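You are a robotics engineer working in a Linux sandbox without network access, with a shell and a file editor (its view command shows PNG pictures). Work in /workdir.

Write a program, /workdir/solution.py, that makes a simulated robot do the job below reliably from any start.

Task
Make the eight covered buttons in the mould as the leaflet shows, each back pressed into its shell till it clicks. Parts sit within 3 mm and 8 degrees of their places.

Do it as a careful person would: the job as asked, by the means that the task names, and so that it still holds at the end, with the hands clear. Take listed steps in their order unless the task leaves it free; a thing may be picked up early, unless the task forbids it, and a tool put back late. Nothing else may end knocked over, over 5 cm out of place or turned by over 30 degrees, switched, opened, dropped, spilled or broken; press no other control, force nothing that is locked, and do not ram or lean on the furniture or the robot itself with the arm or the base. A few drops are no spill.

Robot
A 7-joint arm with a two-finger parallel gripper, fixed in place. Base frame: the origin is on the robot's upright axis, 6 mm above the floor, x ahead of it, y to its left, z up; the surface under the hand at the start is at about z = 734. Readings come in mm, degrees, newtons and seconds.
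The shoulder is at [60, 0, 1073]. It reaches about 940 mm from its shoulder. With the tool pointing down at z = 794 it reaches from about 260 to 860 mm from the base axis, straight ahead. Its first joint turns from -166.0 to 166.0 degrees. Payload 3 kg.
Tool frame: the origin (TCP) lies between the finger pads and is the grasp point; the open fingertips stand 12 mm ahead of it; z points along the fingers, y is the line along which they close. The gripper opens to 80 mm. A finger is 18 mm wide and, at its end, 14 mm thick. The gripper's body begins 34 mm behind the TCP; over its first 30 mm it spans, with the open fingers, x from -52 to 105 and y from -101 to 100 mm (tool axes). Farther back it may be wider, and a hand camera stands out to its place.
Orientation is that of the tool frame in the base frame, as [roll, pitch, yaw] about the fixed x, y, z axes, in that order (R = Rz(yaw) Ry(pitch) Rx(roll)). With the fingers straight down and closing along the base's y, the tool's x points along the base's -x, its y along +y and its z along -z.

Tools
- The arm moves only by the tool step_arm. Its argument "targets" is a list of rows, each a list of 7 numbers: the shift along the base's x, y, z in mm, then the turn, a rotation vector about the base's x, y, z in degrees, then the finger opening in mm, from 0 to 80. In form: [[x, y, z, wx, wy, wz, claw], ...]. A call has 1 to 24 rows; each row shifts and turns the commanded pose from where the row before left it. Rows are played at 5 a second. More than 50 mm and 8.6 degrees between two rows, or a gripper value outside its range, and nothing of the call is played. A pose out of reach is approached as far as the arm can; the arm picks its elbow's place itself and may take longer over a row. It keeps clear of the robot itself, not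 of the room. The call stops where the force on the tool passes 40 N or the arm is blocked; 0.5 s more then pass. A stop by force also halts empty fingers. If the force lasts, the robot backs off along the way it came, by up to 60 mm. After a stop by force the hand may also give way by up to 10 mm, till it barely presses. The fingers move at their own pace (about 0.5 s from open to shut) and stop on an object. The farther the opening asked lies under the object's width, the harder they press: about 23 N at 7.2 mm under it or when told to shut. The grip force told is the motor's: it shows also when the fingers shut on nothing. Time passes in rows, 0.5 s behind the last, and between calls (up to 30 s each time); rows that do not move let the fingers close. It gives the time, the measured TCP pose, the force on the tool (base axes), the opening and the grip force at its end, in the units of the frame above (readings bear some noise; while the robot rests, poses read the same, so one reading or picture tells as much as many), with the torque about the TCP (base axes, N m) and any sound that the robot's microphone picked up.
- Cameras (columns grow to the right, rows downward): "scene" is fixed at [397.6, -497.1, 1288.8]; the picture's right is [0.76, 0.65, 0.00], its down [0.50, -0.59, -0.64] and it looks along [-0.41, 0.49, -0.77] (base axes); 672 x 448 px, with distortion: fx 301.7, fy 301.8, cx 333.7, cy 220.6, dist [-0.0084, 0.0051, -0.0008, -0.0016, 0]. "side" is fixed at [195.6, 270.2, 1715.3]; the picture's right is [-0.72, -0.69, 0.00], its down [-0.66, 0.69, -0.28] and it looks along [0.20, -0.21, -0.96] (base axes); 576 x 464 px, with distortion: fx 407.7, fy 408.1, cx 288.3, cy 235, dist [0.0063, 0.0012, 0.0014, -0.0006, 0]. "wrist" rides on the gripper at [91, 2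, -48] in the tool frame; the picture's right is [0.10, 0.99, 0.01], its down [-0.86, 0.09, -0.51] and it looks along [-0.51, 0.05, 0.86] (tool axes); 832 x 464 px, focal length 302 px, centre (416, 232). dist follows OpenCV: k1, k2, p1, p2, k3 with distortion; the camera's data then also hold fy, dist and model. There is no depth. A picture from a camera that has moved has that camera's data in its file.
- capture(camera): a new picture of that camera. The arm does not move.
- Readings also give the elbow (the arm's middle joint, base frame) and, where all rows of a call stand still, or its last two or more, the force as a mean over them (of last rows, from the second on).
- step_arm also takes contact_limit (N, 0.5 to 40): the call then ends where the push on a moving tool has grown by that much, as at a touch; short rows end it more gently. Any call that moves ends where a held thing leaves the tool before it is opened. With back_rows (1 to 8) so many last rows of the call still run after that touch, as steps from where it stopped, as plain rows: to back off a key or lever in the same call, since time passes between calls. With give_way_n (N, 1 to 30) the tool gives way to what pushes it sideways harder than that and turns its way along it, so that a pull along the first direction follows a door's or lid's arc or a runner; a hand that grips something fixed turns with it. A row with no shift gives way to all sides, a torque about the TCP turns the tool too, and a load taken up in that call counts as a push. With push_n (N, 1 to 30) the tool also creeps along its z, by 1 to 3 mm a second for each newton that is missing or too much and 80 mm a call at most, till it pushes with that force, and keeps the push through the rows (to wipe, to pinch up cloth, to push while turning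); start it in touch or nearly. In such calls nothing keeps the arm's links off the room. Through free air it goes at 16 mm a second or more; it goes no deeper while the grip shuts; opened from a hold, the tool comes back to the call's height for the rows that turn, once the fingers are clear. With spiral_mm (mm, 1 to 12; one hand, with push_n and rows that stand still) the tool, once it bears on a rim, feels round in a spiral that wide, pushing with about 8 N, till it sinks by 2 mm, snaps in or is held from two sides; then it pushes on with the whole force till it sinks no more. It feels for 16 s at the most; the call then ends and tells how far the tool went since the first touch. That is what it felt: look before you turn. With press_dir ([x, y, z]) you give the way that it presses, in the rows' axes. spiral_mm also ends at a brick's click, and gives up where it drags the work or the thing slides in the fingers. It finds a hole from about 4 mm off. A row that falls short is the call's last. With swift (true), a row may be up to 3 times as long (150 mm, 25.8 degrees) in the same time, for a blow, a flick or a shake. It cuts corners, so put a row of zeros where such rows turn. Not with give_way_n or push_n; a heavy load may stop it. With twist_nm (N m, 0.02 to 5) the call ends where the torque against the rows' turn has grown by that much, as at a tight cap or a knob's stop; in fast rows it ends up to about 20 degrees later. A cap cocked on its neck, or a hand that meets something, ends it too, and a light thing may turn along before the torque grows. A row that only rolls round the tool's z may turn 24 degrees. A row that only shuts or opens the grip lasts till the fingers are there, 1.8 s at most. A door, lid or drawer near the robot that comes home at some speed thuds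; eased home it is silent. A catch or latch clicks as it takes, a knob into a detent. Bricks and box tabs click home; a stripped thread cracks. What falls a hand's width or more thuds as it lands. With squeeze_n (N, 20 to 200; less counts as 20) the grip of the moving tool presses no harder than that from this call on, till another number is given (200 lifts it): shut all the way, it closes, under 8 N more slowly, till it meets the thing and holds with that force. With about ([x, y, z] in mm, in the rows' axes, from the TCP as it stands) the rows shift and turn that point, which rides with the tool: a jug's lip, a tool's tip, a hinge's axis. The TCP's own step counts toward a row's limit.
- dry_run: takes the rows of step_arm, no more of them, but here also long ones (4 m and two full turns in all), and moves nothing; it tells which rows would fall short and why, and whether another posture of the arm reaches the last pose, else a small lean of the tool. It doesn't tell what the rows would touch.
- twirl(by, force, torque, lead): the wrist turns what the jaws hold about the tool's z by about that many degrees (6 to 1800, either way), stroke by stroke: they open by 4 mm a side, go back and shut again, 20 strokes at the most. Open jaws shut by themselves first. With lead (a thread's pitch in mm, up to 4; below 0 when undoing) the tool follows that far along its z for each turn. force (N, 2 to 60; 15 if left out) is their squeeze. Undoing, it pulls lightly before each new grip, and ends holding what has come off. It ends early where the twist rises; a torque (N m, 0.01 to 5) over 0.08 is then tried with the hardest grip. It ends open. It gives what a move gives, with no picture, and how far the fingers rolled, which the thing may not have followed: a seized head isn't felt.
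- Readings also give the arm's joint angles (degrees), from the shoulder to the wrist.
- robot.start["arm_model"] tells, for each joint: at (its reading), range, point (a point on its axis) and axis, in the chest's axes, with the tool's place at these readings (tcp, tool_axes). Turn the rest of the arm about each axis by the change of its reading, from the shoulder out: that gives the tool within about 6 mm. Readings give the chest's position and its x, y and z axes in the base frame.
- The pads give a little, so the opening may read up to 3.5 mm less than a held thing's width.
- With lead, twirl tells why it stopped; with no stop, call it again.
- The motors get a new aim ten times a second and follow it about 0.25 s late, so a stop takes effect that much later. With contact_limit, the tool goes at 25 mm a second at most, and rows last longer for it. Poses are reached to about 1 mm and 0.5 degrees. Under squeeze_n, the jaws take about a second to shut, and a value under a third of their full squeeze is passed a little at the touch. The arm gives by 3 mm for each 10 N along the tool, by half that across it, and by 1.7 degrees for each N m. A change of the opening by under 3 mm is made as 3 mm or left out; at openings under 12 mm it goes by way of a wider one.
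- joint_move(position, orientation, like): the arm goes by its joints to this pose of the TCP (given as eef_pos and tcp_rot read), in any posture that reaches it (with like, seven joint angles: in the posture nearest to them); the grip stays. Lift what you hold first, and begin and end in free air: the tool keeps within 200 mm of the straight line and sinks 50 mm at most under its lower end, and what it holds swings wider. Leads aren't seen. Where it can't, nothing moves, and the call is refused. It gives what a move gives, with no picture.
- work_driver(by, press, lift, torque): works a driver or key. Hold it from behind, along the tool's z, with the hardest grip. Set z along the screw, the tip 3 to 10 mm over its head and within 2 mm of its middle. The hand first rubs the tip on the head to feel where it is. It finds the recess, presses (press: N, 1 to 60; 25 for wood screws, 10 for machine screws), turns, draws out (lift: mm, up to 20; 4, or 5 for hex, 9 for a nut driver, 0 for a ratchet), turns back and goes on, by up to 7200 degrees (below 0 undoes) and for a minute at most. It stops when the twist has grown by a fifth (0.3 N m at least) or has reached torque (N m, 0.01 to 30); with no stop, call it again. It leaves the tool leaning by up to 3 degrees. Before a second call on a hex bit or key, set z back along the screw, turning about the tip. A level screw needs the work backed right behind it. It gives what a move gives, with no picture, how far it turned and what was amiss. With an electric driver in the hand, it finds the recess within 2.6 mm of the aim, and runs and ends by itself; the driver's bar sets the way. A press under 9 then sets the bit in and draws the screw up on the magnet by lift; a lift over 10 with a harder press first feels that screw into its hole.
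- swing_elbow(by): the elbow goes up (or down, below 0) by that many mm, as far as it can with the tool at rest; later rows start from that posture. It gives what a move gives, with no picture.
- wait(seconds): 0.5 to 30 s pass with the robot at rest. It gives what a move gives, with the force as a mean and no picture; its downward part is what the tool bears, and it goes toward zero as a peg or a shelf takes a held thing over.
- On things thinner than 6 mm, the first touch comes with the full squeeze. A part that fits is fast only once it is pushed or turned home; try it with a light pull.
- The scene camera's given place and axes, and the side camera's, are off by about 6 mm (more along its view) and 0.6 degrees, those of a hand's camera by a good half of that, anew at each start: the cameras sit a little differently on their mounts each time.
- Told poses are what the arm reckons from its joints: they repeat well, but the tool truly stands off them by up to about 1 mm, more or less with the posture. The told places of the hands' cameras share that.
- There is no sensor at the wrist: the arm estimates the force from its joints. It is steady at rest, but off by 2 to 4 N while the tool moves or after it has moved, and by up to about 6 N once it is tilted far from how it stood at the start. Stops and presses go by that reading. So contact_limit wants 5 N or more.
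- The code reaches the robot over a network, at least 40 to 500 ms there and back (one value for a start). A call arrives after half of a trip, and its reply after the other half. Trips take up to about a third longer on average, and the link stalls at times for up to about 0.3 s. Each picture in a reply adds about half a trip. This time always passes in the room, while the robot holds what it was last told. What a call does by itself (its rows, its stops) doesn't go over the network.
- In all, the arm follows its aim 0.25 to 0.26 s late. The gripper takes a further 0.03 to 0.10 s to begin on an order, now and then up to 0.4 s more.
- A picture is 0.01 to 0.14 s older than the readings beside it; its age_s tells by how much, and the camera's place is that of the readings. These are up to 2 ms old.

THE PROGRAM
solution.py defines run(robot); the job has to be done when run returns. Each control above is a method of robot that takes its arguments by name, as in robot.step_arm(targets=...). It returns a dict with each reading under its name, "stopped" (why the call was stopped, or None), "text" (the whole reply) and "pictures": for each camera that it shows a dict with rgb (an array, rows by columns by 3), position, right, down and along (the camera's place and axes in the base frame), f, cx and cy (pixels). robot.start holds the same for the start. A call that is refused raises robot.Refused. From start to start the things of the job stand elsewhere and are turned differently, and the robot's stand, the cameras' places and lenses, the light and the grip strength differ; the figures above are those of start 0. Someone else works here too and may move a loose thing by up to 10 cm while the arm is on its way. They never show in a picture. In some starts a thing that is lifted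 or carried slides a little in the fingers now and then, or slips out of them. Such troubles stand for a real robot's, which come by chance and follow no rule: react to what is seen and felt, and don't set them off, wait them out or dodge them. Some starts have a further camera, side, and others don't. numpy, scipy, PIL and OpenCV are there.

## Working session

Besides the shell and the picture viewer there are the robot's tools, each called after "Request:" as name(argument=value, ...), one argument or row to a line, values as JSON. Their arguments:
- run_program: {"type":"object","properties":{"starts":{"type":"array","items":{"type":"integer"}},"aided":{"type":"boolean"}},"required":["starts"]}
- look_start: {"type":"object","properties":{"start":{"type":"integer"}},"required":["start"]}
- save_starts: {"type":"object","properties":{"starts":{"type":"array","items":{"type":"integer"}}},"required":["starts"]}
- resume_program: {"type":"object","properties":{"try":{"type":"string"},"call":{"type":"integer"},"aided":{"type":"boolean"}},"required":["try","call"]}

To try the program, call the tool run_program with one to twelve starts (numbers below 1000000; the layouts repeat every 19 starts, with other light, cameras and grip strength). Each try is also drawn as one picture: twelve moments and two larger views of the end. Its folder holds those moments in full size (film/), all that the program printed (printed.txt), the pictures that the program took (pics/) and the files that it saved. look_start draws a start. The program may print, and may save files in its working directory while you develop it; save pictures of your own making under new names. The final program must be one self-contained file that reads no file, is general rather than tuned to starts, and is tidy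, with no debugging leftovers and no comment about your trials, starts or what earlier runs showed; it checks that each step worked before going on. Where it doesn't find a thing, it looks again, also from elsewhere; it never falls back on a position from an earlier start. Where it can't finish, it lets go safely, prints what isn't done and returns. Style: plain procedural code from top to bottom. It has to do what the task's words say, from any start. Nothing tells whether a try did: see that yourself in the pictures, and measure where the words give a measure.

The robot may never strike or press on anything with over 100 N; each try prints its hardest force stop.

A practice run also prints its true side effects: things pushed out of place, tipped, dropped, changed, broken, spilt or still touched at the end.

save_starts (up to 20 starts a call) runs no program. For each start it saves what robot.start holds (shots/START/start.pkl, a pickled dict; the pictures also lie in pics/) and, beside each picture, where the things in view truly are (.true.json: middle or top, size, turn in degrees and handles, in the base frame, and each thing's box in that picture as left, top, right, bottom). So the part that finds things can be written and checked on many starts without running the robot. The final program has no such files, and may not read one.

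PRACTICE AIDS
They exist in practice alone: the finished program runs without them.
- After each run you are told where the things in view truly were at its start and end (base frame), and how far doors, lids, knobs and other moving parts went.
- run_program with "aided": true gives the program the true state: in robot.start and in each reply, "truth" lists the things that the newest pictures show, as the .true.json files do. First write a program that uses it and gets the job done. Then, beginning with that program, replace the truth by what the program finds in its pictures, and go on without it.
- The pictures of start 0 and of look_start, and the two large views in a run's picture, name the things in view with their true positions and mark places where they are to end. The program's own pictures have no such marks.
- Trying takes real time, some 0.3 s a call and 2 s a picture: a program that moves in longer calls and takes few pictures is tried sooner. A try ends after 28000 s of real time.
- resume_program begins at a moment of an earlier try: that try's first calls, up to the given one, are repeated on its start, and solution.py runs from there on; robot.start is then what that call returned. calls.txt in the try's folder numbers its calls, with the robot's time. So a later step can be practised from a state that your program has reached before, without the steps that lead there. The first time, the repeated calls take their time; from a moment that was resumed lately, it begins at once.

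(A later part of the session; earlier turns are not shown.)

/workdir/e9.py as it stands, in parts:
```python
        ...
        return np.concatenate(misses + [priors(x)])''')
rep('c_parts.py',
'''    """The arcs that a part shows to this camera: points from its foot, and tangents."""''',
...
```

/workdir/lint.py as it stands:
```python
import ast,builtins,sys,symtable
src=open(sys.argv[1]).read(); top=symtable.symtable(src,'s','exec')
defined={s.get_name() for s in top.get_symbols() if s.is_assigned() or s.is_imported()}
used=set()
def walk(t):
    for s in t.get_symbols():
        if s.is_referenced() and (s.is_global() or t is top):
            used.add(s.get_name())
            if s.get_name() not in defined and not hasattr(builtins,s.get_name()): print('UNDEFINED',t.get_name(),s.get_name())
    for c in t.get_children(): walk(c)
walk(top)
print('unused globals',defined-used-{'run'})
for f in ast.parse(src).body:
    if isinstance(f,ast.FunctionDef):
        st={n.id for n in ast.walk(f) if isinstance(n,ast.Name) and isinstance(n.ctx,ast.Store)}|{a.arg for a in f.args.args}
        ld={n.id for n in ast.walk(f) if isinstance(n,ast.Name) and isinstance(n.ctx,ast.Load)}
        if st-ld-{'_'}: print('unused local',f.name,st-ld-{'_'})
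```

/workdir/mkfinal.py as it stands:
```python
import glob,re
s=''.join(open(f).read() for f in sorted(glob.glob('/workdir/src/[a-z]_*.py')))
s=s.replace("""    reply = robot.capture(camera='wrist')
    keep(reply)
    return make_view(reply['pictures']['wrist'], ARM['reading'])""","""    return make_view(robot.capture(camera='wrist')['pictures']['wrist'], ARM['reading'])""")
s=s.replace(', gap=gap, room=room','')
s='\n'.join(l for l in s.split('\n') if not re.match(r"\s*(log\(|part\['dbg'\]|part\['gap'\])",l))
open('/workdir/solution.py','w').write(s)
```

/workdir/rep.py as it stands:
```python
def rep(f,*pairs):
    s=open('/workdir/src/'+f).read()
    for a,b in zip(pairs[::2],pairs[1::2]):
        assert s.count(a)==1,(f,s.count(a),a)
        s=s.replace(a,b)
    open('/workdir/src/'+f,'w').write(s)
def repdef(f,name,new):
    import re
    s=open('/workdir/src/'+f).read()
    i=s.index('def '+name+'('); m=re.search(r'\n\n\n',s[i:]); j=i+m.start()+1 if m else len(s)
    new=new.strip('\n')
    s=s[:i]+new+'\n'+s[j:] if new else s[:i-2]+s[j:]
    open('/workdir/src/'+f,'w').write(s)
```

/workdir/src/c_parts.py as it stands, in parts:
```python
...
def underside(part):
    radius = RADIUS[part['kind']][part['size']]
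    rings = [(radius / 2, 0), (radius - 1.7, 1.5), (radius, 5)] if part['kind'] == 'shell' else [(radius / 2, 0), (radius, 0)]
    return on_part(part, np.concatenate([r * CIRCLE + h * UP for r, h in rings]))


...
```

```bash
cd /workdir && sed -n 830,1230p solution.py
```

```text
    return np.r_[part['at'] + shift * heading(yaw) + (abs(axis @ tool) @ FINGER_CORNER + lift) * axis, yaw, pitch]


def plan_grasp(robot, part):
    """The reachable grasp with most room. It is direct if the part can go into the mould as it is then held."""
    by_rim, stray, axis, now = taken_by_rim(part), is_stray(part), axes_of(part)[:, 2], hand_pose()
    grasps = []
    for skew, pitch, shift in lattice(np.arange(0, 360, 5), (0, -10, 12, 22, 32), (0, -3, 3)):
        yaw, off_flats = part['yaw'] + skew, 0 if by_rim else abs(wrap(skew, 180))
        twist = abs(wrap(yaw - bearing(part['at']) - 45))
        direct = pitch == 0 and shift == 0 and off_flats <= 15 and not stray
        width = 2 * radius_of(part) + 8 if by_rim else 12 + min(off_flats / 4, 9) + 3 * stray
        pose, slant = grip_pose(part, yaw, pitch, shift), axis @ tool_axes(yaw, pitch) - [is_overturned(part), 0, 0]
        room, gap = room_for(pose), finger_gap(pose, width, part)
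        if too_low(pose) or twist > 152 or cramped(pose) > 45 or room < -50 or gap < -6:
            continue
        cost = 10 * max(4 - gap, 0) ** 2 + .3 * max(10 - gap, 0) + .1 * max(12 - room, 0) ** 2 + .05 * max(40 - room, 0)
        cost += .03 * off_flats ** 2 if direct else 25 + 10 * np.sin(np.radians(2 * off_flats))
        cost += abs(slant) @ [90 if stray else 30, 150, 0] + 3 * abs(shift) + .02 * twist + cramped(pose)
        cost += 6 * (off_mould(part['at'] - (radius_of(part) + 15) * heading(yaw)) < 0)
        cost += 50 * sum(alike(pose, failed) for failed in WORLD['failed']) - 20 * alike(pose, now)
        grasps.append(dict(pose=pose, width=width, direct=direct, cost=cost))
    grasps.sort(key=lambda grasp: grasp['cost'])
    while grasps:
        pose = grasps[0]['pose']
        beyond = pose + np.r_[8 * heading(bearing(pose)), 0, 0]
        if in_reach(robot, route(hovering(pose, *pose[3:])) + [pose, beyond]):
            return grasps[0]
        grasps = [grasp for grasp in grasps if (abs(wrap(grasp['pose'][3:] - pose[3:])) > (16, 0)).any()]
    return None


# ---------------------------------------------------------------- getting to know the table

def find_mould(robot):
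    """Swings over the table, high up, till the hand camera shows the mould; returns that view, or None."""
    glimpse = spot_mould(make_view(robot.start['pictures']['wrist'], robot.start))
    azimuths = ([bearing(glimpse['top'])] if glimpse else []) + [15, -30, 55, -10, 35, -55, 80]
    for radius in (400, 500):
        for azimuth in azimuths:
            now = bearing(ARM['at'])
            for way in np.linspace(now, azimuth, int(abs(azimuth - now) / 40) + 2):
                move(robot, at_height(radius * heading(way), ROUGH_TOP + 320), way, 0, 80)
            view = look(robot)
            spot = spot_mould(view)
            if spot:
                set_mould(spot['top'], spot['yaw'], spot['scale'])
                return view
    return None


def survey(robot, shift):
    """Six overlapping pictures of the work place from above."""
    move(robot, from_mould(-40, 0, SURVEY), WORLD['yaw'], 8, 80)
    views = []
    for u, v, pitch in ((20, 0, 8), (20, 230, 8), (-100, 230, 20), (-100, 0, 20), (-100, -230, 20), (20, -230, 8)):
        move(robot, from_mould(u + shift, v + shift, SURVEY), WORLD['yaw'], pitch)
        views.append(look(robot))
    move(robot, from_mould(-40, 0, SURVEY), WORLD['yaw'], 0)
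    return views


def measure_mould(robot, views):
    """Adds looks at the mould from four sides to these views, and touches its top; False if they disagree."""
    views = [dict(view, mould=spot_mould(view)) for view in views]
    if not calibrate(views):
        return False
    for side in (-80, 0, 90, 170):
        move(robot, from_mould(0, 0, 85) + 15 * heading(WORLD['yaw'] + side), WORLD['yaw'] + side)
        view = look(robot)
        views.append(dict(view, mould=spot_mould(view)))
    if not calibrate(views):
        return False
    contact = from_mould(0, 0, MOULD_HEIGHT * WORLD['scale'] + TIP)
    move(robot, contact + 40 * UP, WORLD['yaw'] + 45, claw=0)
    lower(robot, contact + 6 * UP)
    touch = press_down(robot, contact[2] - 8, 4.5)
    rise(robot)
    return calibrate(views, touch['z'] - TIP if touch['firm'] else None)


def colour_of(views, patch):
    seen = [sample(view, patch)[sample(view, patch, 'clear') > .99] for view in views]
    return np.median(np.concatenate(seen), axis=0)


def take_stock(views):
    """Lists the loose parts and maps the room round them."""
    WORLD['white'] = colour_of(views, level_grid(from_mould(0, 0, MOULD_HEIGHT), 6, 1.0))
    WORLD['table'] = colour_of(views, level_grid(from_mould(-140, 0), 70, 5.0))
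    WORLD['parts'] = find_parts(views)
    map_room(views)


def get_bearings(robot):
    """Finds and measures the mould, then the parts; False if the mould cannot be made out."""
    for shift in SURVEY_SHIFTS:
        first = find_mould(robot)
        if first:
            views = survey(robot, shift)
            if measure_mould(robot, [first] + views):
                take_stock([corrected(view, WORLD['camera']) for view in views])
                return True
            move(robot, at_height(ARM['at'], ROUGH_TOP + SURVEY))
    return False


# ---------------------------------------------------------------- keeping track of the parts

def forget(place):
    WORLD['parts'] = [part for part in WORLD['parts'] if apart(part['at'], place) > 14]


def note(part):
    forget(part['at'])
    WORLD['parts'].append(part)


def such_as(part, parts):
    return [other for other in parts if name_of(other) == name_of(part)]


def missing(part):
    """How many parts like this one are neither in the mould nor known to lie somewhere."""
    return max(COUNT[part['size']] - len(such_as(part, WORLD['parts'] + seated())), 0)


def seen_at_home(views, home):
    fit = settle(views, home, 6.0)
    like = looks_like(views, fit)
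    return apart(fit['at'], home['at']) < 2.2 and fit['score'] > .45 and like


def look_round(robot, place):
    """Four pictures of a place, from above it and from three sides; the hand stays short of the leaflet."""
    move(robot, at_height(ARM['at'], WORLD['foot'][2] + 160))
    u, v, _ = np.clip(to_mould(place), (-120, -170, 0), (10, 170, 0))
    views = []
    for du, dv, pitch in ((65, 0, 22), (65, -90, 22), (-25, 0, 16), (65, 90, 22)):
        move(robot, from_mould(u + du, v + dv, 160), WORLD['yaw'], pitch, 80)
        views.append(look(robot))
    move(robot, from_mould(-40, 0, 160), pitch=0)
    rise(robot)
    return views


def search(robot, part):
    """Looks for a missing part: all over the table, then where it was lost, then on the mould."""
    lack = name_of(part), missing(part)
    if WORLD['in_vain'].count(lack) == len(SURVEY_SHIFTS):
        return
    shift = SURVEY_SHIFTS[WORLD['in_vain'].count(lack)]
    take_stock(survey(robot, shift))
    rise(robot)
    for place in WORLD['lost'].get(name_of(part), []) + [from_mould(0, -SPACING), from_mould(0, SPACING)]:
        if missing(part) < lack[1]:
            return
        views = look_round(robot, place + shift * heading(WORLD['yaw'] + 45))
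        check_shells(views, [well for well in range(8) if apart(at_home('shell', well)['at'], place) < 90])
        if missing(part):
            fits = find_strays(views, part, place)
            if part['kind'] == 'back':
                fits += find_overturned(views, part, place)
            WORLD['parts'] += sorted(fits, key=lambda fit: -fit['score'])[:1]
    if missing(part) >= lack[1]:
        WORLD['in_vain'].append(lack)


def check_shells(views, wells):
    for well in wells:
        if WORLD['filled'][well] < 2:
            WORLD['filled'][well] = int(seen_at_home(views, at_home('shell', well)))


# ---------------------------------------------------------------- handling a part

def holding(part):
    """Whether the fingers hold the part; if not, the place is kept for the search."""
    held = ARM['reading']['opening'] > ARM['claw'] + (3.0 if taken_by_rim(part) else 1.2)
    if not held:
        ARM['held'] = None
        WORLD['lost'][name_of(part)] = [ARM['at']]
    return held


def approach(robot, part):
    """Hovers over the part and looks till place and grasp agree. Returns both, or None if it isn't there."""
    forget(part['at'])
    for looks in range(5):
        grasp = plan_grasp(robot, part)
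        if not grasp:
            return None
        if looks and alike(grasp['pose'], hand_pose()):
            return part, grasp
        if not travel(robot, hovering(grasp['pose'], *grasp['pose'][3:]), grasp['width']):
            break
        view = look(robot)
        part = seen_again(view, part)
        if settle([view], part)['score'] < (.36 if is_overturned(part) else .42 if is_stray(part) else .49):
            break
    WORLD['failed'].append(grasp['pose'])
    return None


def pick(robot, part, grasp):
    """Grips and lifts the part. Returns it with its foot's place and its axis in the tool's frame, or None."""
    at = grasp['pose'][:3]
    move(robot, at_height(at, max(ARM['at'][2], at[2] + 18)), *grasp['pose'][3:], grasp['width'])
    if not (lower(robot, at + 18 * UP) and lower(robot, at, 3.0)):
        grasp['direct'] = False
        move(robot, ARM['at'] + UP)
    if ARM['at'][2] < at[2] + 4:
        move(robot, claw=2 * radius_of(part) - 11 if taken_by_rim(part) else 0)
        if holding(part):
            ARM['held'] = dict(part, hang=(part['at'] - ARM['reading']['eef_pos']) @ ARM['axes'] * [1, 0, 1],
                               axis=axes_of(part)[:, 2] @ ARM['axes'])
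            rise(robot)
            return ARM['held']
        move(robot, claw=grasp['width'])
    WORLD['failed'].append(grasp['pose'])
    rise(robot)
    return None


def sits_as_gripped(view, part):
    """Whether the held part shows where it was gripped, and so has not slid in the fingers."""
    expected = ARM['reading']['eef_pos'] + ARM['axes'] @ part['hang']
    shifts = lattice(np.arange(-12, 12, .25), np.arange(-1.5, 1.6, .5))
    score = match([view], dict(part, at=expected), expected + shifts @ ARM['axes'].T)
    near = (shifts[:, 0] > (-3.3 if part['kind'] == 'shell' else -2.1)) & (shifts[:, 0] < 1.8)
    return score[near].max() > max(.35, .9 * score.max())


def let_go(robot, part):
    if move(robot, claw=ARM['reading']['opening'] + (8 if taken_by_rim(part) else 11))['stopped']:
        move(robot, rest=3)
    ARM['held'] = None
    rise(robot)


def roll_upright(robot):
    """Drags an overturned back's rim over the table, so that it turns between the pads till its shank points up."""
    take_reading(move(robot, ARM['at'] + DRAG * heading(hand_pose()[3]), step=1.5, push_n=13, press_dir=[0, 0, -1]))


def put_down(robot, part):
    """Lowers the held part till it stands on what is below it, and lets go."""
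    hang = ARM['axes'] @ part['hang']
    lowest = WORLD['foot'][2] - hang[2]
    lower(robot, at_height(ARM['at'], lowest + 8 + is_on_edge(part) * radius_of(part)))
    if holding(part):
        press_down(robot, lowest, 4)
    if not is_on_edge(part):
        note(dict(kind=part['kind'], size=part['size'], at=at_height(ARM['at'] + hang, WORLD['foot'][2]),
                  lean=np.zeros(3), yaw=hand_pose()[3] + (90 if ARM['reading']['opening'] > 7 else 0), score=1.0))
    elif is_overturned(part) and part['axis'][0] > 0:
        roll_upright(robot)
    WORLD['lost'][name_of(part)] = [ARM['at']]
    let_go(robot, part)


def set_aside(robot, part):
    """Stands the held part on a roomy spot of the table, where it can be gripped afresh."""
    rise(robot)
    spots = WORLD['foot'] + lattice(np.arange(-200, 101, 10), np.arange(-260, 261, 10)) @ WORLD['axes'].T
    free = [off_mould_and_tabs(spots), room_at(spots) - 85, 190 - abs(apart(spots, SHOULDER) - 480)]
    free = np.min(free + [apart(spots, other['at']) - 20 for other in WORLD['parts']], axis=0)
    now, pitch = hand_pose(), np.clip(np.degrees(np.arctan2(part['axis'][0], -part['axis'][2])), -10, 32)
    twist, margin = (90, 10 + DRAG) if is_overturned(part) else (now[3] - bearing(now), 10)
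    spots = spots[np.argsort(apart(spots, now[:3]) / 100 - np.minimum(free, 50))]
    poses = [np.r_[spot + (TIP + 6) * UP, bearing(spot) + twist, pitch] for spot in spots]
    for pose in [pose for pose in poses if not too_low(pose, margin)][:60:4]:
        hover = hovering(pose, *pose[3:])
        if not holding(part) or in_reach(robot, route(hover) + [pose]) and travel(robot, hover):
            break
    if holding(part):
        put_down(robot, part)


def bring(robot, home, yaw):
    """Fetches a part and holds it level over its home. Returns it, or None with the hand empty."""
    if missing(home):
        search(robot, home)
    straighten_arm(robot)
    wanted = such_as(home, WORLD['parts'])
    found = wanted and approach(robot, max(wanted, key=lambda part: (is_stray(part), part['score'])))
    part = found and pick(robot, *found)
    if not part:
        return None
    if holding(part) and found[1]['direct'] and (part['kind'] == 'shell' or ARM['reading']['opening'] < 4.8):
        if travel(robot, hovering(home['at'], yaw)) and holding(part) and sits_as_gripped(look(robot), part):
            return part
    set_aside(robot, part)
    return None


# ---------------------------------------------------------------- the leaflet's steps

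def seat_shell(robot, well):
    """One try at laying a shell into this well."""
    home = at_home('shell', well)
    part = bring(robot, home, WORLD['yaw'] + 45)
    if not part:
        return
    lowest = at_height(home['at'] - ARM['axes'] @ part['hang'], home['at'][2] + WELL_DEPTH * WORLD['scale'] + TIP + 1)
    if not (lower(robot, lowest + 15 * UP) and lower(robot, lowest, 1.5)):
        set_aside(robot, part)
        return
    let_go(robot, part)
    WORLD['lost'][name_of(part)] = [home['at']]
    check_shells([look(robot)], [well])


def seat_back(robot, well):
    """One try at pressing a back into the shell in this well, with its shank along the mould."""
    home = at_home('back', well)
    part = bring(robot, home, home['yaw'])
    if not part:
        return
    seat = home['at'] - ARM['axes'] @ part['hang']
    if lower(robot, seat + 16 * UP) and lower(robot, seat + 6 * UP, 2.0):
        press = press_down(robot, seat[2] - 16, 32)
        move(robot, at_height(ARM['at'], press['z']), step=3.0)
        if press['clicked']:
            let_go(robot, part)
            WORLD['filled'][well] = 2
            return
    set_aside(robot, part)
    check_shells(look_round(robot, home['at']), [well])


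def sits_square(views, home):
    fit = with_shank(views, settle(views, home, 6.0))
    return apart(fit['at'], home['at']) < 1.3 and abs(wrap(fit['yaw'] - home['yaw'], 180)) < 5


def square_up(robot, home):
    """Pinches a button's shank by its flats, then by its ends, and bears down lightly: that seats a cocked button."""
    grip = home['at'] + (TIP + 7.5) * UP
    for yaw in (home['yaw'], home['yaw'] - 90):
        if travel(robot, hovering(grip, yaw), 26) and lower(robot, grip, 3.0):
            move(robot, claw=0)
            move(robot, at_height(grip, press_down(robot, grip[2] - 4, 6)['z']), step=3.0)
        let_go(robot, home)


def fill_mould(robot, count):
    """Brings each well up to count parts, the large wells first, and returns pictures of the result."""
    for _ in range(2):
        for well in np.argsort(WORLD['well_sizes'], kind='stable'):
            for _ in range(TRIES):
                if WORLD['filled'][well] < count:
                    (seat_shell, seat_back)[WORLD['filled'][well]](robot, well)
        views = look_round(robot, WORLD['foot'])
        check_shells(views, range(8))
        if min(WORLD['filled']) >= count:
            break
    return views


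def square_buttons(robot, views):
    """Squares up the finished buttons that don't sit true in these pictures, and returns pictures of the result."""
    askew = [home for home in seated() if home['kind'] == 'back' and not sits_square(views, home)]
    for home in askew:
        square_up(robot, home)
    return look_round(robot, WORLD['foot']) if askew else views


def report(views):
    """Prints which buttons are not finished, or have clicked but don't show in their places."""
    faults = []
    for well, count in enumerate(WORLD['filled']):
        home = at_home(KINDS[min(count, 1)], well)
        if count < 2 or views and not seen_at_home(views, home):
            state = ('is not in its well', 'is not pressed home', 'clicked, but is not seen in its place')[count]
            faults.append(f"the {name_of(home)} at x {home['at'][0]:.0f}, y {home['at'][1]:.0f} {state}")
    print('Not done: ' + '; '.join(faults) + '.' if faults else 'All eight buttons are made; each back clicked.')


def run(robot):
    ARM.clear()
    WORLD.clear()
    ARM.update(at=np.zeros(3), axes=np.eye(3), claw=80.0, held=None)
    WORLD.update(camera=np.zeros(6), filled=[0] * 8, lost={}, in_vain=[], failed=[])
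    take_reading(robot.start)
    if not get_bearings(robot):
        print('Not done: the mould could not be made out, so no button is made.')
        return
    views = []
    try:
        fill_mould(robot, 1)
        views = square_buttons(robot, fill_mould(robot, 2))
    except robot.Refused as reason:
        print('The robot refused a call:', reason)
        take_reading(ARM['reading'])
        if ARM['held']:
            put_down(robot, ARM['held'])
    rise(robot)
    move(robot, from_mould(20, 0, SURVEY), pitch=8)
    report(views)
```

```bash
cd /workdir && cat > e10.py <<'EOF'
from rep import *
rep('c_parts.py',
"""    rings = [(radius / 2, 0), (radius - 1.7, 1.5), (radius, 5)] if part['kind'] == 'shell' else [(radius / 2, 0), (radius, 0)]
""",
"""    rings = [(radius / 2, 0)] + ([(radius - 1.7, 1.5), (radius, 5)] if part['kind'] == 'shell' else [(radius, 0)])
""")
EOF
python3 e10.py && python3 mkfinal.py && python3 lint.py solution.py; awk 'length>120{print FILENAME": "FNR": "$0}' solution.py; wc -l solution.py; grep -n "log(\|dbg\|keep(\|open(\|pickle" solution.py; md5sum solution.py
```

```text
unused globals set()
1229 solution.py
176:    soft = cv2.GaussianBlur(np.log(view['rgb'] + 60), (0, 0), .8)
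426:    to_table, to_white = (np.log(colours / WORLD[name]).std(1) for name in ('table', 'white'))
445:    gx, gy = np.gradient(cv2.GaussianBlur(np.log(sample(view, grid) + 60), (0, 0), .8), axis=(0, 1))
0889dcb0c7b40cd2d935f38cf9ed3fc9  solution.py
```

Request:
run_program(
  starts=[162,163,164,165,166,167,168,169,170,171,172,173],
)

```text
start 162: the program ran to its end; ended at 744 s after 514 calls; force stops 0; side effects: none; picture: runs/036_start162/film.png
truly, at the start (base frame, mm): large button shell middle [163.0, 487.0, 753.0], turned -16.0 degrees; medium button shell middle [192.0, 757.0, 753.0], turned -100.0 degrees; large button shell middle [131.0, 695.0, 753.0], turned -56.0 degrees; small button shell middle [182.0, 571.0, 753.0], turned -73.0 degrees; medium button shell middle [336.0, 644.0, 753.0], turned -17.0 degrees; small button shell middle [275.0, 784.0, 753.0], turned -70.0 degrees; medium button shell middle [235.0, 539.0, 753.0], turned -63.0 degrees; large button shell middle [108.0, 559.0, 753.0], turned -65.0 degrees; large button back middle [240.0, 396.0, 755.0], turned -72.0 degrees; medium button back middle [314.0, 395.0, 755.0], turned 27.0 degrees; large button back middle [346.0, 272.0, 755.0], turned 179.0 degrees; small button back middle [458.0, 318.0, 755.0], turned 61.0 degrees; medium button back middle [533.0, 401.0, 755.0], turned 153.0 degrees; small button back middle [473.0, 231.0, 755.0], turned -112.0 degrees; medium button back middle [622.0, 353.0, 755.0], turned 98.0 degrees; large button back middle [591.0, 434.0, 755.0], turned -24.0 degrees
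truly, at the end (base frame, mm): large button shell middle [425.0, 494.0, 768.0], turned -149.0 degrees; medium button shell middle [375.0, 456.0, 768.0], turned 172.0 degrees; large button shell middle [348.0, 593.0, 768.0], turned -97.0 degrees; small button shell middle [338.0, 505.0, 768.0], turned -120.0 degrees; medium button shell middle [300.0, 555.0, 768.0], turned -42.0 degrees; small button shell middle [463.0, 446.0, 768.0], turned -95.0 degrees; medium button shell middle [387.0, 544.0, 768.0], turned -155.0 degrees; large button shell middle [413.0, 407.0, 768.0], turned 163.0 degrees; large button back middle [425.0, 494.0, 778.0], turned -52.0 degrees; medium button back middle [300.0, 555.0, 778.0], turned -53.0 degrees; large button back middle [413.0, 407.0, 778.0], turned 128.0 degrees; small button back middle [338.0, 506.0, 778.0], turned 127.0 degrees; medium button back middle [375.0, 456.0, 778.0], turned 128.0 degrees; small button back middle [463.0, 446.0, 778.0], turned -53.0 degrees; medium button back middle [387.0, 544.0, 778.0], turned -53.0 degrees; large button back middle [348.0, 593.0, 778.0], turned -52.0 degrees
All eight buttons are made; each back clicked.

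start 163: the program ran to its end; ended at 926 s after 526 calls; force stops 0; side effects: none; picture: runs/036_start163/film.png
truly, at the start (base frame, mm): large button shell middle [401.0, 374.0, 754.0], turned -53.0 degrees; medium button shell middle [632.0, 625.0, 754.0], turned -69.0 degrees; large button shell middle [401.0, 496.0, 754.0], turned -59.0 degrees; small button shell middle [515.0, 566.0, 754.0], turned -66.0 degrees; medium button shell middle [650.0, 445.0, 754.0], turned 66.0 degrees; small button shell middle [468.0, 103.0, 754.0], turned -144.0 degrees; medium button shell middle [608.0, 503.0, 754.0], turned -96.0 degrees; large button shell middle [483.0, 436.0, 754.0], turned -164.0 degrees; large button back middle [655.0, -21.0, 755.0], turned 93.0 degrees; medium button back middle [653.0, 119.0, 755.0], turned -154.0 degrees; large button back middle [466.0, 193.0, 755.0], turned -85.0 degrees; small button back middle [440.0, 31.0, 755.0], turned -18.0 degrees; medium button back middle [568.0, 58.0, 755.0], turned -87.0 degrees; small button back middle [448.0, 576.0, 755.0], turned 53.0 degrees; medium button back middle [749.0, 154.0, 755.0], turned -50.0 degrees; large button back middle [760.0, 105.0, 755.0], turned 85.0 degrees
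truly, at the end (base frame, mm): large button shell middle [574.0, 202.0, 769.0], turned 176.0 degrees; medium button shell middle [559.0, 264.0, 769.0], turned -98.0 degrees; large button shell middle [620.0, 278.0, 769.0], turned -107.0 degrees; small button shell middle [545.0, 324.0, 769.0], turned -101.0 degrees; medium button shell middle [605.0, 339.0, 769.0], turned 89.0 degrees; small button shell middle [635.0, 218.0, 769.0], turned 86.0 degrees; medium button shell middle [530.0, 385.0, 769.0], turned -77.0 degrees; large button shell middle [590.0, 400.0, 769.0], turned 160.0 degrees; large button back middle [620.0, 278.0, 778.0], turned -76.0 degrees; medium button back middle [530.0, 385.0, 778.0], turned -76.0 degrees; large button back middle [574.0, 202.0, 778.0], turned -76.0 degrees; small button back middle [545.0, 324.0, 778.0], turned -76.0 degrees; medium button back middle [559.0, 264.0, 778.0], turned 104.0 degrees; small button back middle [635.0, 218.0, 778.0], turned 104.0 degrees; medium button back middle [605.0, 339.0, 778.0], turned 104.0 degrees; large button back middle [590.0, 400.0, 778.0], turned 104.0 degrees
All eight buttons are made; each back clicked.

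start 164: the program ran to its end; ended at 645 s after 460 calls; force stops 0; side effects: none; picture: runs/036_start164/film.png
truly, at the start (base frame, mm): large button shell middle [425.0, 75.0, 754.0], turned -120.0 degrees; medium button shell middle [660.0, -32.0, 754.0], turned -142.0 degrees; large button shell middle [550.0, -96.0, 754.0], turned -87.0 degrees; small button shell middle [489.0, 17.0, 754.0], turned -127.0 degrees; medium button shell middle [206.0, -453.0, 754.0], turned -115.0 degrees; small button shell middle [205.0, -334.0, 754.0], turned 34.0 degrees; medium button shell middle [328.0, -404.0, 754.0], turned -151.0 degrees; large button shell middle [437.0, -443.0, 754.0], turned -93.0 degrees; large button back middle [242.0, -294.0, 756.0], turned -126.0 degrees; medium button back middle [365.0, -1.0, 756.0], turned -93.0 degrees; large button back middle [621.0, -124.0, 756.0], turned 116.0 degrees; small button back middle [137.0, -344.0, 756.0], turned -3.0 degrees; medium button back middle [608.0, 27.0, 756.0], turned -67.0 degrees; small button back middle [323.0, -545.0, 756.0], turned -105.0 degrees; medium button back middle [437.0, -75.0, 756.0], turned -139.0 degrees; large button back middle [496.0, -349.0, 756.0], turned -63.0 degrees
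truly, at the end (base frame, mm): large button shell middle [436.0, -278.0, 769.0], turned 109.0 degrees; medium button shell middle [383.0, -244.0, 769.0], turned -89.0 degrees; large button shell middle [501.0, -170.0, 769.0], turned -83.0 degrees; small button shell middle [415.0, -191.0, 769.0], turned -158.0 degrees; medium button shell middle [447.0, -137.0, 769.0], turned -1.0 degrees; small button shell middle [404.0, -330.0, 769.0], turned 28.0 degrees; medium button shell middle [469.0, -224.0, 769.0], turned -143.0 degrees; large button shell middle [351.0, -299.0, 769.0], turned -44.0 degrees; large button back middle [351.0, -299.0, 779.0], turned -121.0 degrees; medium button back middle [383.0, -244.0, 779.0], turned -121.0 degrees; large button back middle [501.0, -170.0, 779.0], turned -121.0 degrees; small button back middle [415.0, -191.0, 779.0], turned -121.0 degrees; medium button back middle [469.0, -224.0, 779.0], turned -121.0 degrees; small button back middle [404.0, -330.0, 779.0], turned 59.0 degrees; medium button back middle [447.0, -137.0, 779.0], turned -121.0 degrees; large button back middle [436.0, -278.0, 779.0], turned 59.0 degrees
All eight buttons are made; each back clicked.

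start 165: the program ran to its end; ended at 1003 s after 540 calls; force stops 0; side effects: none; picture: runs/036_start165/film.png
truly, at the start (base frame, mm): large button shell middle [584.0, 4.0, 754.0], turned -120.0 degrees; medium button shell middle [645.0, 47.0, 754.0], turned -132.0 degrees; large button shell middle [511.0, 28.0, 754.0], turned -106.0 degrees; small button shell middle [602.0, 130.0, 754.0], turned -100.0 degrees; medium button shell middle [459.0, 1.0, 754.0], turned -102.0 degrees; small button shell middle [405.0, -419.0, 754.0], turned -122.0 degrees; medium button shell middle [654.0, -119.0, 754.0], turned -162.0 degrees; large button shell middle [686.0, 72.0, 754.0], turned -132.0 degrees; large button back middle [289.0, -350.0, 755.0], turned 70.0 degrees; medium button back middle [447.0, -475.0, 755.0], turned 140.0 degrees; large button back middle [235.0, -237.0, 755.0], turned -75.0 degrees; small button back middle [408.0, -118.0, 755.0], turned 149.0 degrees; medium button back middle [508.0, 117.0, 755.0], turned 103.0 degrees; small button back middle [309.0, -239.0, 755.0], turned -164.0 degrees; medium button back middle [347.0, -368.0, 755.0], turned 92.0 degrees; large button back middle [442.0, -370.0, 755.0], turned -147.0 degrees
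truly, at the end (base frame, mm): large button shell middle [425.0, -226.0, 767.0], turned -153.0 degrees; medium button shell middle [514.0, -91.0, 767.0], turned -176.0 degrees; large button shell middle [499.0, -211.0, 767.0], turned -145.0 degrees; small button shell middle [484.0, -137.0, 767.0], turned -113.0 degrees; medium button shell middle [528.0, -167.0, 767.0], turned -146.0 degrees; small button shell middle [470.0, -255.0, 767.0], turned -10.0 degrees; medium button shell middle [454.0, -181.0, 767.0], turned -110.0 degrees; large button shell middle [559.0, -121.0, 767.0], turned 165.0 degrees; large button back middle [499.0, -211.0, 775.0], turned -123.0 degrees; medium button back middle [528.0, -167.0, 775.0], turned -123.0 degrees; large button back middle [425.0, -226.0, 775.0], turned -123.0 degrees; small button back middle [470.0, -255.0, 775.0], turned -124.0 degrees; medium button back middle [454.0, -181.0, 775.0], turned 57.0 degrees; small button back middle [484.0, -137.0, 775.0], turned 57.0 degrees; medium button back middle [514.0, -91.0, 775.0], turned -123.0 degrees; large button back middle [559.0, -121.0, 775.0], turned -123.0 degrees
All eight buttons are made; each back clicked.

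start 166: the program ran to its end; ended at 698 s after 473 calls; force stops 0; side effects: none; picture: runs/036_start166/film.png
truly, at the start (base frame, mm): large button shell middle [217.0, 366.0, 753.0], turned -74.0 degrees; medium button shell middle [191.0, 464.0, 753.0], turned -46.0 degrees; large button shell middle [251.0, 604.0, 753.0], turned -80.0 degrees; small button shell middle [360.0, 647.0, 753.0], turned -31.0 degrees; medium button shell middle [415.0, 524.0, 753.0], turned -25.0 degrees; small button shell middle [675.0, 164.0, 753.0], turned 2.0 degrees; medium button shell middle [360.0, 492.0, 753.0], turned -55.0 degrees; large button shell middle [244.0, 433.0, 753.0], turned -62.0 degrees; large button back middle [161.0, 394.0, 754.0], turned -117.0 degrees; medium button back middle [467.0, 156.0, 754.0], turned -20.0 degrees; large button back middle [359.0, 58.0, 754.0], turned 158.0 degrees; small button back middle [320.0, 225.0, 754.0], turned -17.0 degrees; medium button back middle [496.0, 40.0, 754.0], turned 40.0 degrees; small button back middle [544.0, 165.0, 754.0], turned 98.0 degrees; medium button back middle [648.0, 242.0, 754.0], turned -93.0 degrees; large button back middle [399.0, 119.0, 754.0], turned -141.0 degrees
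truly, at the end (base frame, mm): large button shell middle [404.0, 416.0, 766.0], turned 162.0 degrees; medium button shell middle [414.0, 291.0, 766.0], turned -155.0 degrees; large button shell middle [444.0, 243.0, 766.0], turned -114.0 degrees; small button shell middle [491.0, 272.0, 766.0], turned 25.0 degrees; medium button shell middle [357.0, 387.0, 766.0], turned 6.0 degrees; small button shell middle [385.0, 338.0, 766.0], turned 31.0 degrees; medium button shell middle [433.0, 368.0, 766.0], turned -64.0 degrees; large button shell middle [462.0, 320.0, 766.0], turned -96.0 degrees; large button back middle [404.0, 416.0, 775.0], turned 122.0 degrees; medium button back middle [357.0, 387.0, 775.0], turned 121.0 degrees; large button back middle [444.0, 243.0, 775.0], turned 122.0 degrees; small button back middle [385.0, 338.0, 775.0], turned -58.0 degrees; medium button back middle [414.0, 291.0, 775.0], turned 121.0 degrees; small button back middle [491.0, 272.0, 775.0], turned 121.0 degrees; medium button back middle [433.0, 368.0, 775.0], turned -59.0 degrees; large button back middle [462.0, 320.0, 775.0], turned -59.0 degrees
All eight buttons are made; each back clicked.

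start 167: the program ran to its end; ended at 605 s after 441 calls; force stops 0; side effects: none; picture: runs/036_start167/film.png
truly, at the start (base frame, mm): large button shell middle [566.0, 161.0, 751.0], turned -73.0 degrees; medium button shell middle [325.0, -159.0, 751.0], turned 148.0 degrees; large button shell middle [426.0, -168.0, 751.0], turned -88.0 degrees; small button shell middle [412.0, 277.0, 751.0], turned -116.0 degrees; medium button shell middle [413.0, 172.0, 751.0], turned 41.0 degrees; small button shell middle [360.0, -99.0, 751.0], turned -85.0 degrees; medium button shell middle [552.0, -252.0, 751.0], turned 101.0 degrees; large button shell middle [324.0, -284.0, 751.0], turned -117.0 degrees; large button back middle [591.0, 275.0, 753.0], turned 165.0 degrees; medium button back middle [624.0, -204.0, 753.0], turned -134.0 degrees; large button back middle [315.0, -46.0, 753.0], turned -169.0 degrees; small button back middle [514.0, 159.0, 753.0], turned -98.0 degrees; medium button back middle [356.0, 221.0, 753.0], turned -117.0 degrees; small button back middle [518.0, 228.0, 753.0], turned 61.0 degrees; medium button back middle [336.0, 8.0, 753.0], turned 151.0 degrees; large button back middle [316.0, 276.0, 753.0], turned -134.0 degrees
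truly, at the end (base frame, mm): large button shell middle [493.0, -44.0, 766.0], turned -35.0 degrees; medium button shell middle [500.0, 17.0, 766.0], turned 145.0 degrees; large button shell middle [508.0, 76.0, 766.0], turned -100.0 degrees; small button shell middle [441.0, 24.0, 766.0], turned -158.0 degrees; medium button shell middle [448.0, 84.0, 766.0], turned 8.0 degrees; small button shell middle [485.0, -103.0, 766.0], turned -65.0 degrees; medium button shell middle [433.0, -36.0, 766.0], turned 134.0 degrees; large button shell middle [425.0, -96.0, 766.0], turned 26.0 degrees; large button back middle [508.0, 76.0, 775.0], turned -97.0 degrees; medium button back middle [500.0, 17.0, 775.0], turned -97.0 degrees; large button back middle [425.0, -96.0, 775.0], turned -98.0 degrees; small button back middle [441.0, 24.0, 775.0], turned -97.0 degrees; medium button back middle [448.0, 84.0, 775.0], turned -97.0 degrees; small button back middle [485.0, -103.0, 775.0], turned 83.0 degrees; medium button back middle [433.0, -36.0, 775.0], turned -98.0 degrees; large button back middle [493.0, -44.0, 775.0], turned 83.0 degrees
All eight buttons are made; each back clicked.

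start 168: the program ran to its end; ended at 714 s after 467 calls; force stops 0; side effects: none; picture: runs/036_start168/film.png
truly, at the start (base frame, mm): large button shell middle [739.0, 416.0, 749.0], turned 82.0 degrees; medium button shell middle [291.0, 560.0, 749.0], turned -17.0 degrees; large button shell middle [204.0, 370.0, 749.0], turned 2.0 degrees; small button shell middle [235.0, 654.0, 749.0], turned -33.0 degrees; medium button shell middle [310.0, 649.0, 749.0], turned -21.0 degrees; small button shell middle [157.0, 496.0, 749.0], turned -117.0 degrees; medium button shell middle [265.0, 501.0, 749.0], turned -108.0 degrees; large button shell middle [182.0, 567.0, 749.0], turned -26.0 degrees; large button back middle [649.0, 97.0, 751.0], turned -36.0 degrees; medium button back middle [756.0, 311.0, 751.0], turned 106.0 degrees; large button back middle [488.0, 260.0, 751.0], turned 139.0 degrees; small button back middle [584.0, 337.0, 751.0], turned -156.0 degrees; medium button back middle [650.0, 373.0, 751.0], turned 104.0 degrees; small button back middle [345.0, 325.0, 751.0], turned 27.0 degrees; medium button back middle [602.0, 212.0, 751.0], turned 114.0 degrees; large button back middle [289.0, 364.0, 751.0], turned -103.0 degrees
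truly, at the end (base frame, mm): large button shell middle [398.0, 492.0, 762.0], turned 86.0 degrees; medium button shell middle [368.0, 447.0, 762.0], turned 12.0 degrees; large button shell middle [507.0, 359.0, 762.0], turned -123.0 degrees; small button shell middle [534.0, 405.0, 762.0], turned 21.0 degrees; medium button shell middle [460.0, 389.0, 762.0], turned -6.0 degrees; small button shell middle [415.0, 418.0, 762.0], turned -130.0 degrees; medium button shell middle [445.0, 463.0, 762.0], turned -100.0 degrees; large button shell middle [490.0, 435.0, 762.0], turned -48.0 degrees; large button back middle [398.0, 492.0, 770.0], turned 147.0 degrees; medium button back middle [445.0, 463.0, 771.0], turned -32.0 degrees; large button back middle [490.0, 435.0, 770.0], turned 147.0 degrees; small button back middle [534.0, 405.0, 770.0], turned -32.0 degrees; medium button back middle [368.0, 447.0, 770.0], turned 147.0 degrees; small button back middle [415.0, 418.0, 770.0], turned -32.0 degrees; medium button back middle [460.0, 389.0, 770.0], turned 147.0 degrees; large button back middle [507.0, 359.0, 770.0], turned 147.0 degrees
All eight buttons are made; each back clicked.

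start 169: the program ran to its end; ended at 774 s after 521 calls; force stops 0; side effects: none; picture: runs/036_start169/film.png
truly, at the start (base frame, mm): large button shell middle [271.0, 270.0, 736.0], turned -57.0 degrees; medium button shell middle [564.0, -200.0, 736.0], turned -62.0 degrees; large button shell middle [306.0, 313.0, 736.0], turned -103.0 degrees; small button shell middle [386.0, -187.0, 736.0], turned -103.0 degrees; medium button shell middle [529.0, 342.0, 736.0], turned 104.0 degrees; small button shell middle [366.0, -43.0, 736.0], turned 165.0 degrees; medium button shell middle [590.0, -49.0, 736.0], turned -109.0 degrees; large button shell middle [592.0, 389.0, 736.0], turned -92.0 degrees; large button back middle [509.0, 393.0, 738.0], turned 81.0 degrees; medium button back middle [405.0, 281.0, 738.0], turned -105.0 degrees; large button back middle [336.0, -110.0, 738.0], turned -73.0 degrees; small button back middle [317.0, -206.0, 738.0], turned 97.0 degrees; medium button back middle [563.0, -243.0, 738.0], turned 134.0 degrees; small button back middle [350.0, 282.0, 738.0], turned 45.0 degrees; medium button back middle [381.0, 433.0, 738.0], turned -136.0 degrees; large button back middle [425.0, -102.0, 738.0], turned 65.0 degrees
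truly, at the end (base frame, mm): large button shell middle [437.0, 2.0, 749.0], turned 177.0 degrees; medium button shell middle [497.0, 109.0, 749.0], turned -130.0 degrees; large button shell middle [499.0, 164.0, 749.0], turned 122.0 degrees; small button shell middle [442.0, 111.0, 749.0], turned -59.0 degrees; medium button shell middle [440.0, 57.0, 749.0], turned -162.0 degrees; small button shell middle [492.0, 0.0, 749.0], turned 167.0 degrees; medium button shell middle [444.0, 166.0, 749.0], turned -70.0 degrees; large button shell middle [495.0, 55.0, 749.0], turned -10.0 degrees; large button back middle [499.0, 164.0, 757.0], turned 88.0 degrees; medium button back middle [440.0, 57.0, 757.0], turned -92.0 degrees; large button back middle [437.0, 2.0, 757.0], turned -92.0 degrees; small button back middle [442.0, 111.0, 757.0], turned -92.0 degrees; medium button back middle [497.0, 109.0, 757.0], turned 89.0 degrees; small button back middle [492.0, 0.0, 757.0], turned 88.0 degrees; medium button back middle [444.0, 166.0, 757.0], turned -92.0 degrees; large button back middle [495.0, 55.0, 757.0], turned 88.0 degrees
All eight buttons are made; each back clicked.

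start 170: the program ran to its end; ended at 688 s after 442 calls; force stops 0; side effects: none; picture: runs/036_start170/film.png
truly, at the start (base frame, mm): large button shell middle [420.0, 228.0, 740.0], turned -59.0 degrees; medium button shell middle [697.0, 416.0, 740.0], turned -93.0 degrees; large button shell middle [386.0, 289.0, 740.0], turned -119.0 degrees; small button shell middle [411.0, 359.0, 740.0], turned -126.0 degrees; medium button shell middle [481.0, -90.0, 740.0], turned -108.0 degrees; small button shell middle [604.0, 270.0, 740.0], turned -125.0 degrees; medium button shell middle [351.0, -192.0, 740.0], turned -80.0 degrees; large button shell middle [530.0, 363.0, 740.0], turned -101.0 degrees; large button back middle [460.0, 102.0, 742.0], turned 158.0 degrees; medium button back middle [464.0, -176.0, 742.0], turned -134.0 degrees; large button back middle [597.0, -58.0, 742.0], turned 177.0 degrees; small button back middle [417.0, -134.0, 742.0], turned -135.0 degrees; medium button back middle [579.0, -118.0, 742.0], turned 15.0 degrees; small button back middle [513.0, 316.0, 742.0], turned 144.0 degrees; medium button back middle [556.0, -212.0, 742.0], turned -96.0 degrees; large button back middle [641.0, 200.0, 742.0], turned -156.0 degrees
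truly, at the end (base frame, mm): large button shell middle [582.0, 195.0, 754.0], turned -101.0 degrees; medium button shell middle [584.0, 135.0, 754.0], turned -10.0 degrees; large button shell middle [587.0, 76.0, 754.0], turned 118.0 degrees; small button shell middle [525.0, 133.0, 754.0], turned 122.0 degrees; medium button shell middle [522.0, 193.0, 754.0], turned -96.0 degrees; small button shell middle [589.0, 15.0, 754.0], turned -84.0 degrees; medium button shell middle [527.0, 73.0, 754.0], turned -158.0 degrees; large button shell middle [529.0, 14.0, 754.0], turned -129.0 degrees; large button back middle [529.0, 14.0, 763.0], turned 92.0 degrees; medium button back middle [527.0, 73.0, 763.0], turned -88.0 degrees; large button back middle [587.0, 76.0, 763.0], turned -88.0 degrees; small button back middle [525.0, 133.0, 763.0], turned -87.0 degrees; medium button back middle [522.0, 193.0, 763.0], turned 92.0 degrees; small button back middle [589.0, 15.0, 763.0], turned 92.0 degrees; medium button back middle [584.0, 135.0, 763.0], turned 92.0 degrees; large button back middle [582.0, 195.0, 763.0], turned -88.0 degrees
All eight buttons are made; each back clicked.

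start 171: the program ran to its end; ended at 739 s after 481 calls; force stops 0; side effects: none; picture: runs/036_start171/film.png
truly, at the start (base frame, mm): large button shell middle [343.0, 293.0, 740.0], turned -103.0 degrees; medium button shell middle [456.0, -250.0, 740.0], turned -79.0 degrees; large button shell middle [228.0, -297.0, 740.0], turned -133.0 degrees; small button shell middle [354.0, -274.0, 740.0], turned 131.0 degrees; medium button shell middle [568.0, 74.0, 740.0], turned 76.0 degrees; small button shell middle [536.0, -267.0, 740.0], turned 147.0 degrees; medium button shell middle [377.0, 240.0, 740.0], turned -74.0 degrees; large button shell middle [420.0, 169.0, 740.0], turned 65.0 degrees; large button back middle [538.0, 130.0, 741.0], turned -30.0 degrees; medium button back middle [307.0, 181.0, 741.0], turned 59.0 degrees; large button back middle [309.0, -224.0, 741.0], turned -41.0 degrees; small button back middle [528.0, 220.0, 741.0], turned 168.0 degrees; medium button back middle [444.0, -304.0, 741.0], turned -35.0 degrees; small button back middle [483.0, 134.0, 741.0], turned 12.0 degrees; medium button back middle [310.0, -131.0, 741.0], turned 88.0 degrees; large button back middle [542.0, -175.0, 741.0], turned -162.0 degrees
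truly, at the end (base frame, mm): large button shell middle [482.0, 48.0, 753.0], turned -117.0 degrees; medium button shell middle [417.0, -60.0, 753.0], turned -74.0 degrees; large button shell middle [412.0, -116.0, 753.0], turned 42.0 degrees; small button shell middle [421.0, -4.0, 753.0], turned -163.0 degrees; medium button shell middle [426.0, 52.0, 753.0], turned 106.0 degrees; small button shell middle [469.0, -119.0, 753.0], turned 177.0 degrees; medium button shell middle [477.0, -8.0, 753.0], turned -102.0 degrees; large button shell middle [472.0, -64.0, 753.0], turned 40.0 degrees; large button back middle [472.0, -64.0, 762.0], turned 86.0 degrees; medium button back middle [417.0, -60.0, 762.0], turned 86.0 degrees; large button back middle [412.0, -116.0, 762.0], turned -94.0 degrees; small button back middle [469.0, -119.0, 762.0], turned -94.0 degrees; medium button back middle [477.0, -8.0, 762.0], turned 85.0 degrees; small button back middle [421.0, -4.0, 762.0], turned 86.0 degrees; medium button back middle [426.0, 52.0, 762.0], turned 86.0 degrees; large button back middle [482.0, 48.0, 762.0], turned -94.0 degrees
All eight buttons are made; each back clicked.

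start 172: the program ran to its end; ended at 647 s after 447 calls; force stops 0; side effects: none; picture: runs/036_start172/film.png
truly, at the start (base frame, mm): large button shell middle [225.0, 649.0, 745.0], turned -80.0 degrees; medium button shell middle [322.0, 602.0, 745.0], turned -68.0 degrees; large button shell middle [254.0, 494.0, 745.0], turned -75.0 degrees; small button shell middle [231.0, 709.0, 745.0], turned -65.0 degrees; medium button shell middle [256.0, 592.0, 745.0], turned -73.0 degrees; small button shell middle [82.0, 539.0, 745.0], turned -25.0 degrees; medium button shell middle [187.0, 416.0, 745.0], turned -70.0 degrees; large button shell middle [605.0, 282.0, 745.0], turned 71.0 degrees; large button back middle [441.0, 125.0, 747.0], turned 28.0 degrees; medium button back middle [427.0, 660.0, 747.0], turned -142.0 degrees; large button back middle [201.0, 361.0, 747.0], turned 108.0 degrees; small button back middle [542.0, 268.0, 747.0], turned 88.0 degrees; medium button back middle [401.0, 76.0, 747.0], turned 0.0 degrees; small button back middle [520.0, 167.0, 747.0], turned 3.0 degrees; medium button back middle [506.0, 235.0, 747.0], turned 25.0 degrees; large button back middle [584.0, 350.0, 747.0], turned 151.0 degrees
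truly, at the end (base frame, mm): large button shell middle [424.0, 424.0, 758.0], turned -115.0 degrees; medium button shell middle [391.0, 468.0, 758.0], turned -92.0 degrees; large button shell middle [357.0, 512.0, 758.0], turned -131.0 degrees; small button shell middle [457.0, 379.0, 758.0], turned -103.0 degrees; medium button shell middle [312.0, 479.0, 758.0], turned -102.0 degrees; small button shell middle [347.0, 435.0, 758.0], turned -148.0 degrees; medium button shell middle [380.0, 390.0, 758.0], turned 145.0 degrees; large button shell middle [414.0, 347.0, 758.0], turned 99.0 degrees; large button back middle [414.0, 347.0, 767.0], turned -53.0 degrees; medium button back middle [391.0, 468.0, 767.0], turned -53.0 degrees; large button back middle [424.0, 424.0, 767.0], turned 127.0 degrees; small button back middle [457.0, 379.0, 767.0], turned 127.0 degrees; medium button back middle [380.0, 390.0, 767.0], turned -53.0 degrees; small button back middle [347.0, 435.0, 767.0], turned 128.0 degrees; medium button back middle [312.0, 479.0, 767.0], turned 127.0 degrees; large button back middle [357.0, 512.0, 767.0], turned 127.0 degrees
All eight buttons are made; each back clicked.

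start 173: the program ran to its end; ended at 910 s after 563 calls; force stops 0; side effects: none; picture: runs/036_start173/film.png
truly, at the start (base frame, mm): large button shell middle [429.0, -124.0, 751.0], turned -122.0 degrees; medium button shell middle [308.0, -538.0, 751.0], turned -100.0 degrees; large button shell middle [538.0, -58.0, 751.0], turned -116.0 degrees; small button shell middle [304.0, -107.0, 751.0], turned -168.0 degrees; medium button shell middle [545.0, -261.0, 751.0], turned -107.0 degrees; small button shell middle [601.0, -67.0, 751.0], turned 44.0 degrees; medium button shell middle [695.0, -104.0, 751.0], turned -161.0 degrees; large button shell middle [586.0, -220.0, 751.0], turned -84.0 degrees; large button back middle [392.0, 16.0, 753.0], turned -107.0 degrees; medium button back middle [420.0, -461.0, 753.0], turned -34.0 degrees; large button back middle [221.0, -341.0, 753.0], turned 54.0 degrees; small button back middle [266.0, -517.0, 753.0], turned -127.0 degrees; medium button back middle [186.0, -386.0, 753.0], turned 56.0 degrees; small button back middle [125.0, -448.0, 753.0], turned -58.0 degrees; medium button back middle [301.0, -165.0, 753.0], turned -161.0 degrees; large button back middle [283.0, -429.0, 753.0], turned -80.0 degrees
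truly, at the end (base frame, mm): large button shell middle [412.0, -334.0, 764.0], turned -162.0 degrees; medium button shell middle [446.0, -291.0, 764.0], turned -85.0 degrees; large button shell middle [336.0, -342.0, 764.0], turned -150.0 degrees; small button shell middle [379.0, -375.0, 764.0], turned 98.0 degrees; medium button shell middle [437.0, -215.0, 764.0], turned -66.0 degrees; small button shell middle [403.0, -258.0, 764.0], turned 10.0 degrees; medium button shell middle [370.0, -300.0, 764.0], turned 121.0 degrees; large button shell middle [479.0, -249.0, 764.0], turned -60.0 degrees; large button back middle [336.0, -342.0, 772.0], turned -128.0 degrees; medium button back middle [437.0, -215.0, 772.0], turned 52.0 degrees; large button back middle [412.0, -334.0, 773.0], turned 52.0 degrees; small button back middle [379.0, -375.0, 772.0], turned 52.0 degrees; medium button back middle [370.0, -300.0, 772.0], turned 52.0 degrees; small button back middle [403.0, -258.0, 772.0], turned 52.0 degrees; medium button back middle [446.0, -291.0, 772.0], turned -128.0 degrees; large button back middle [479.0, -249.0, 772.0], turned 52.0 degrees
All eight buttons are made; each back clicked.
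```

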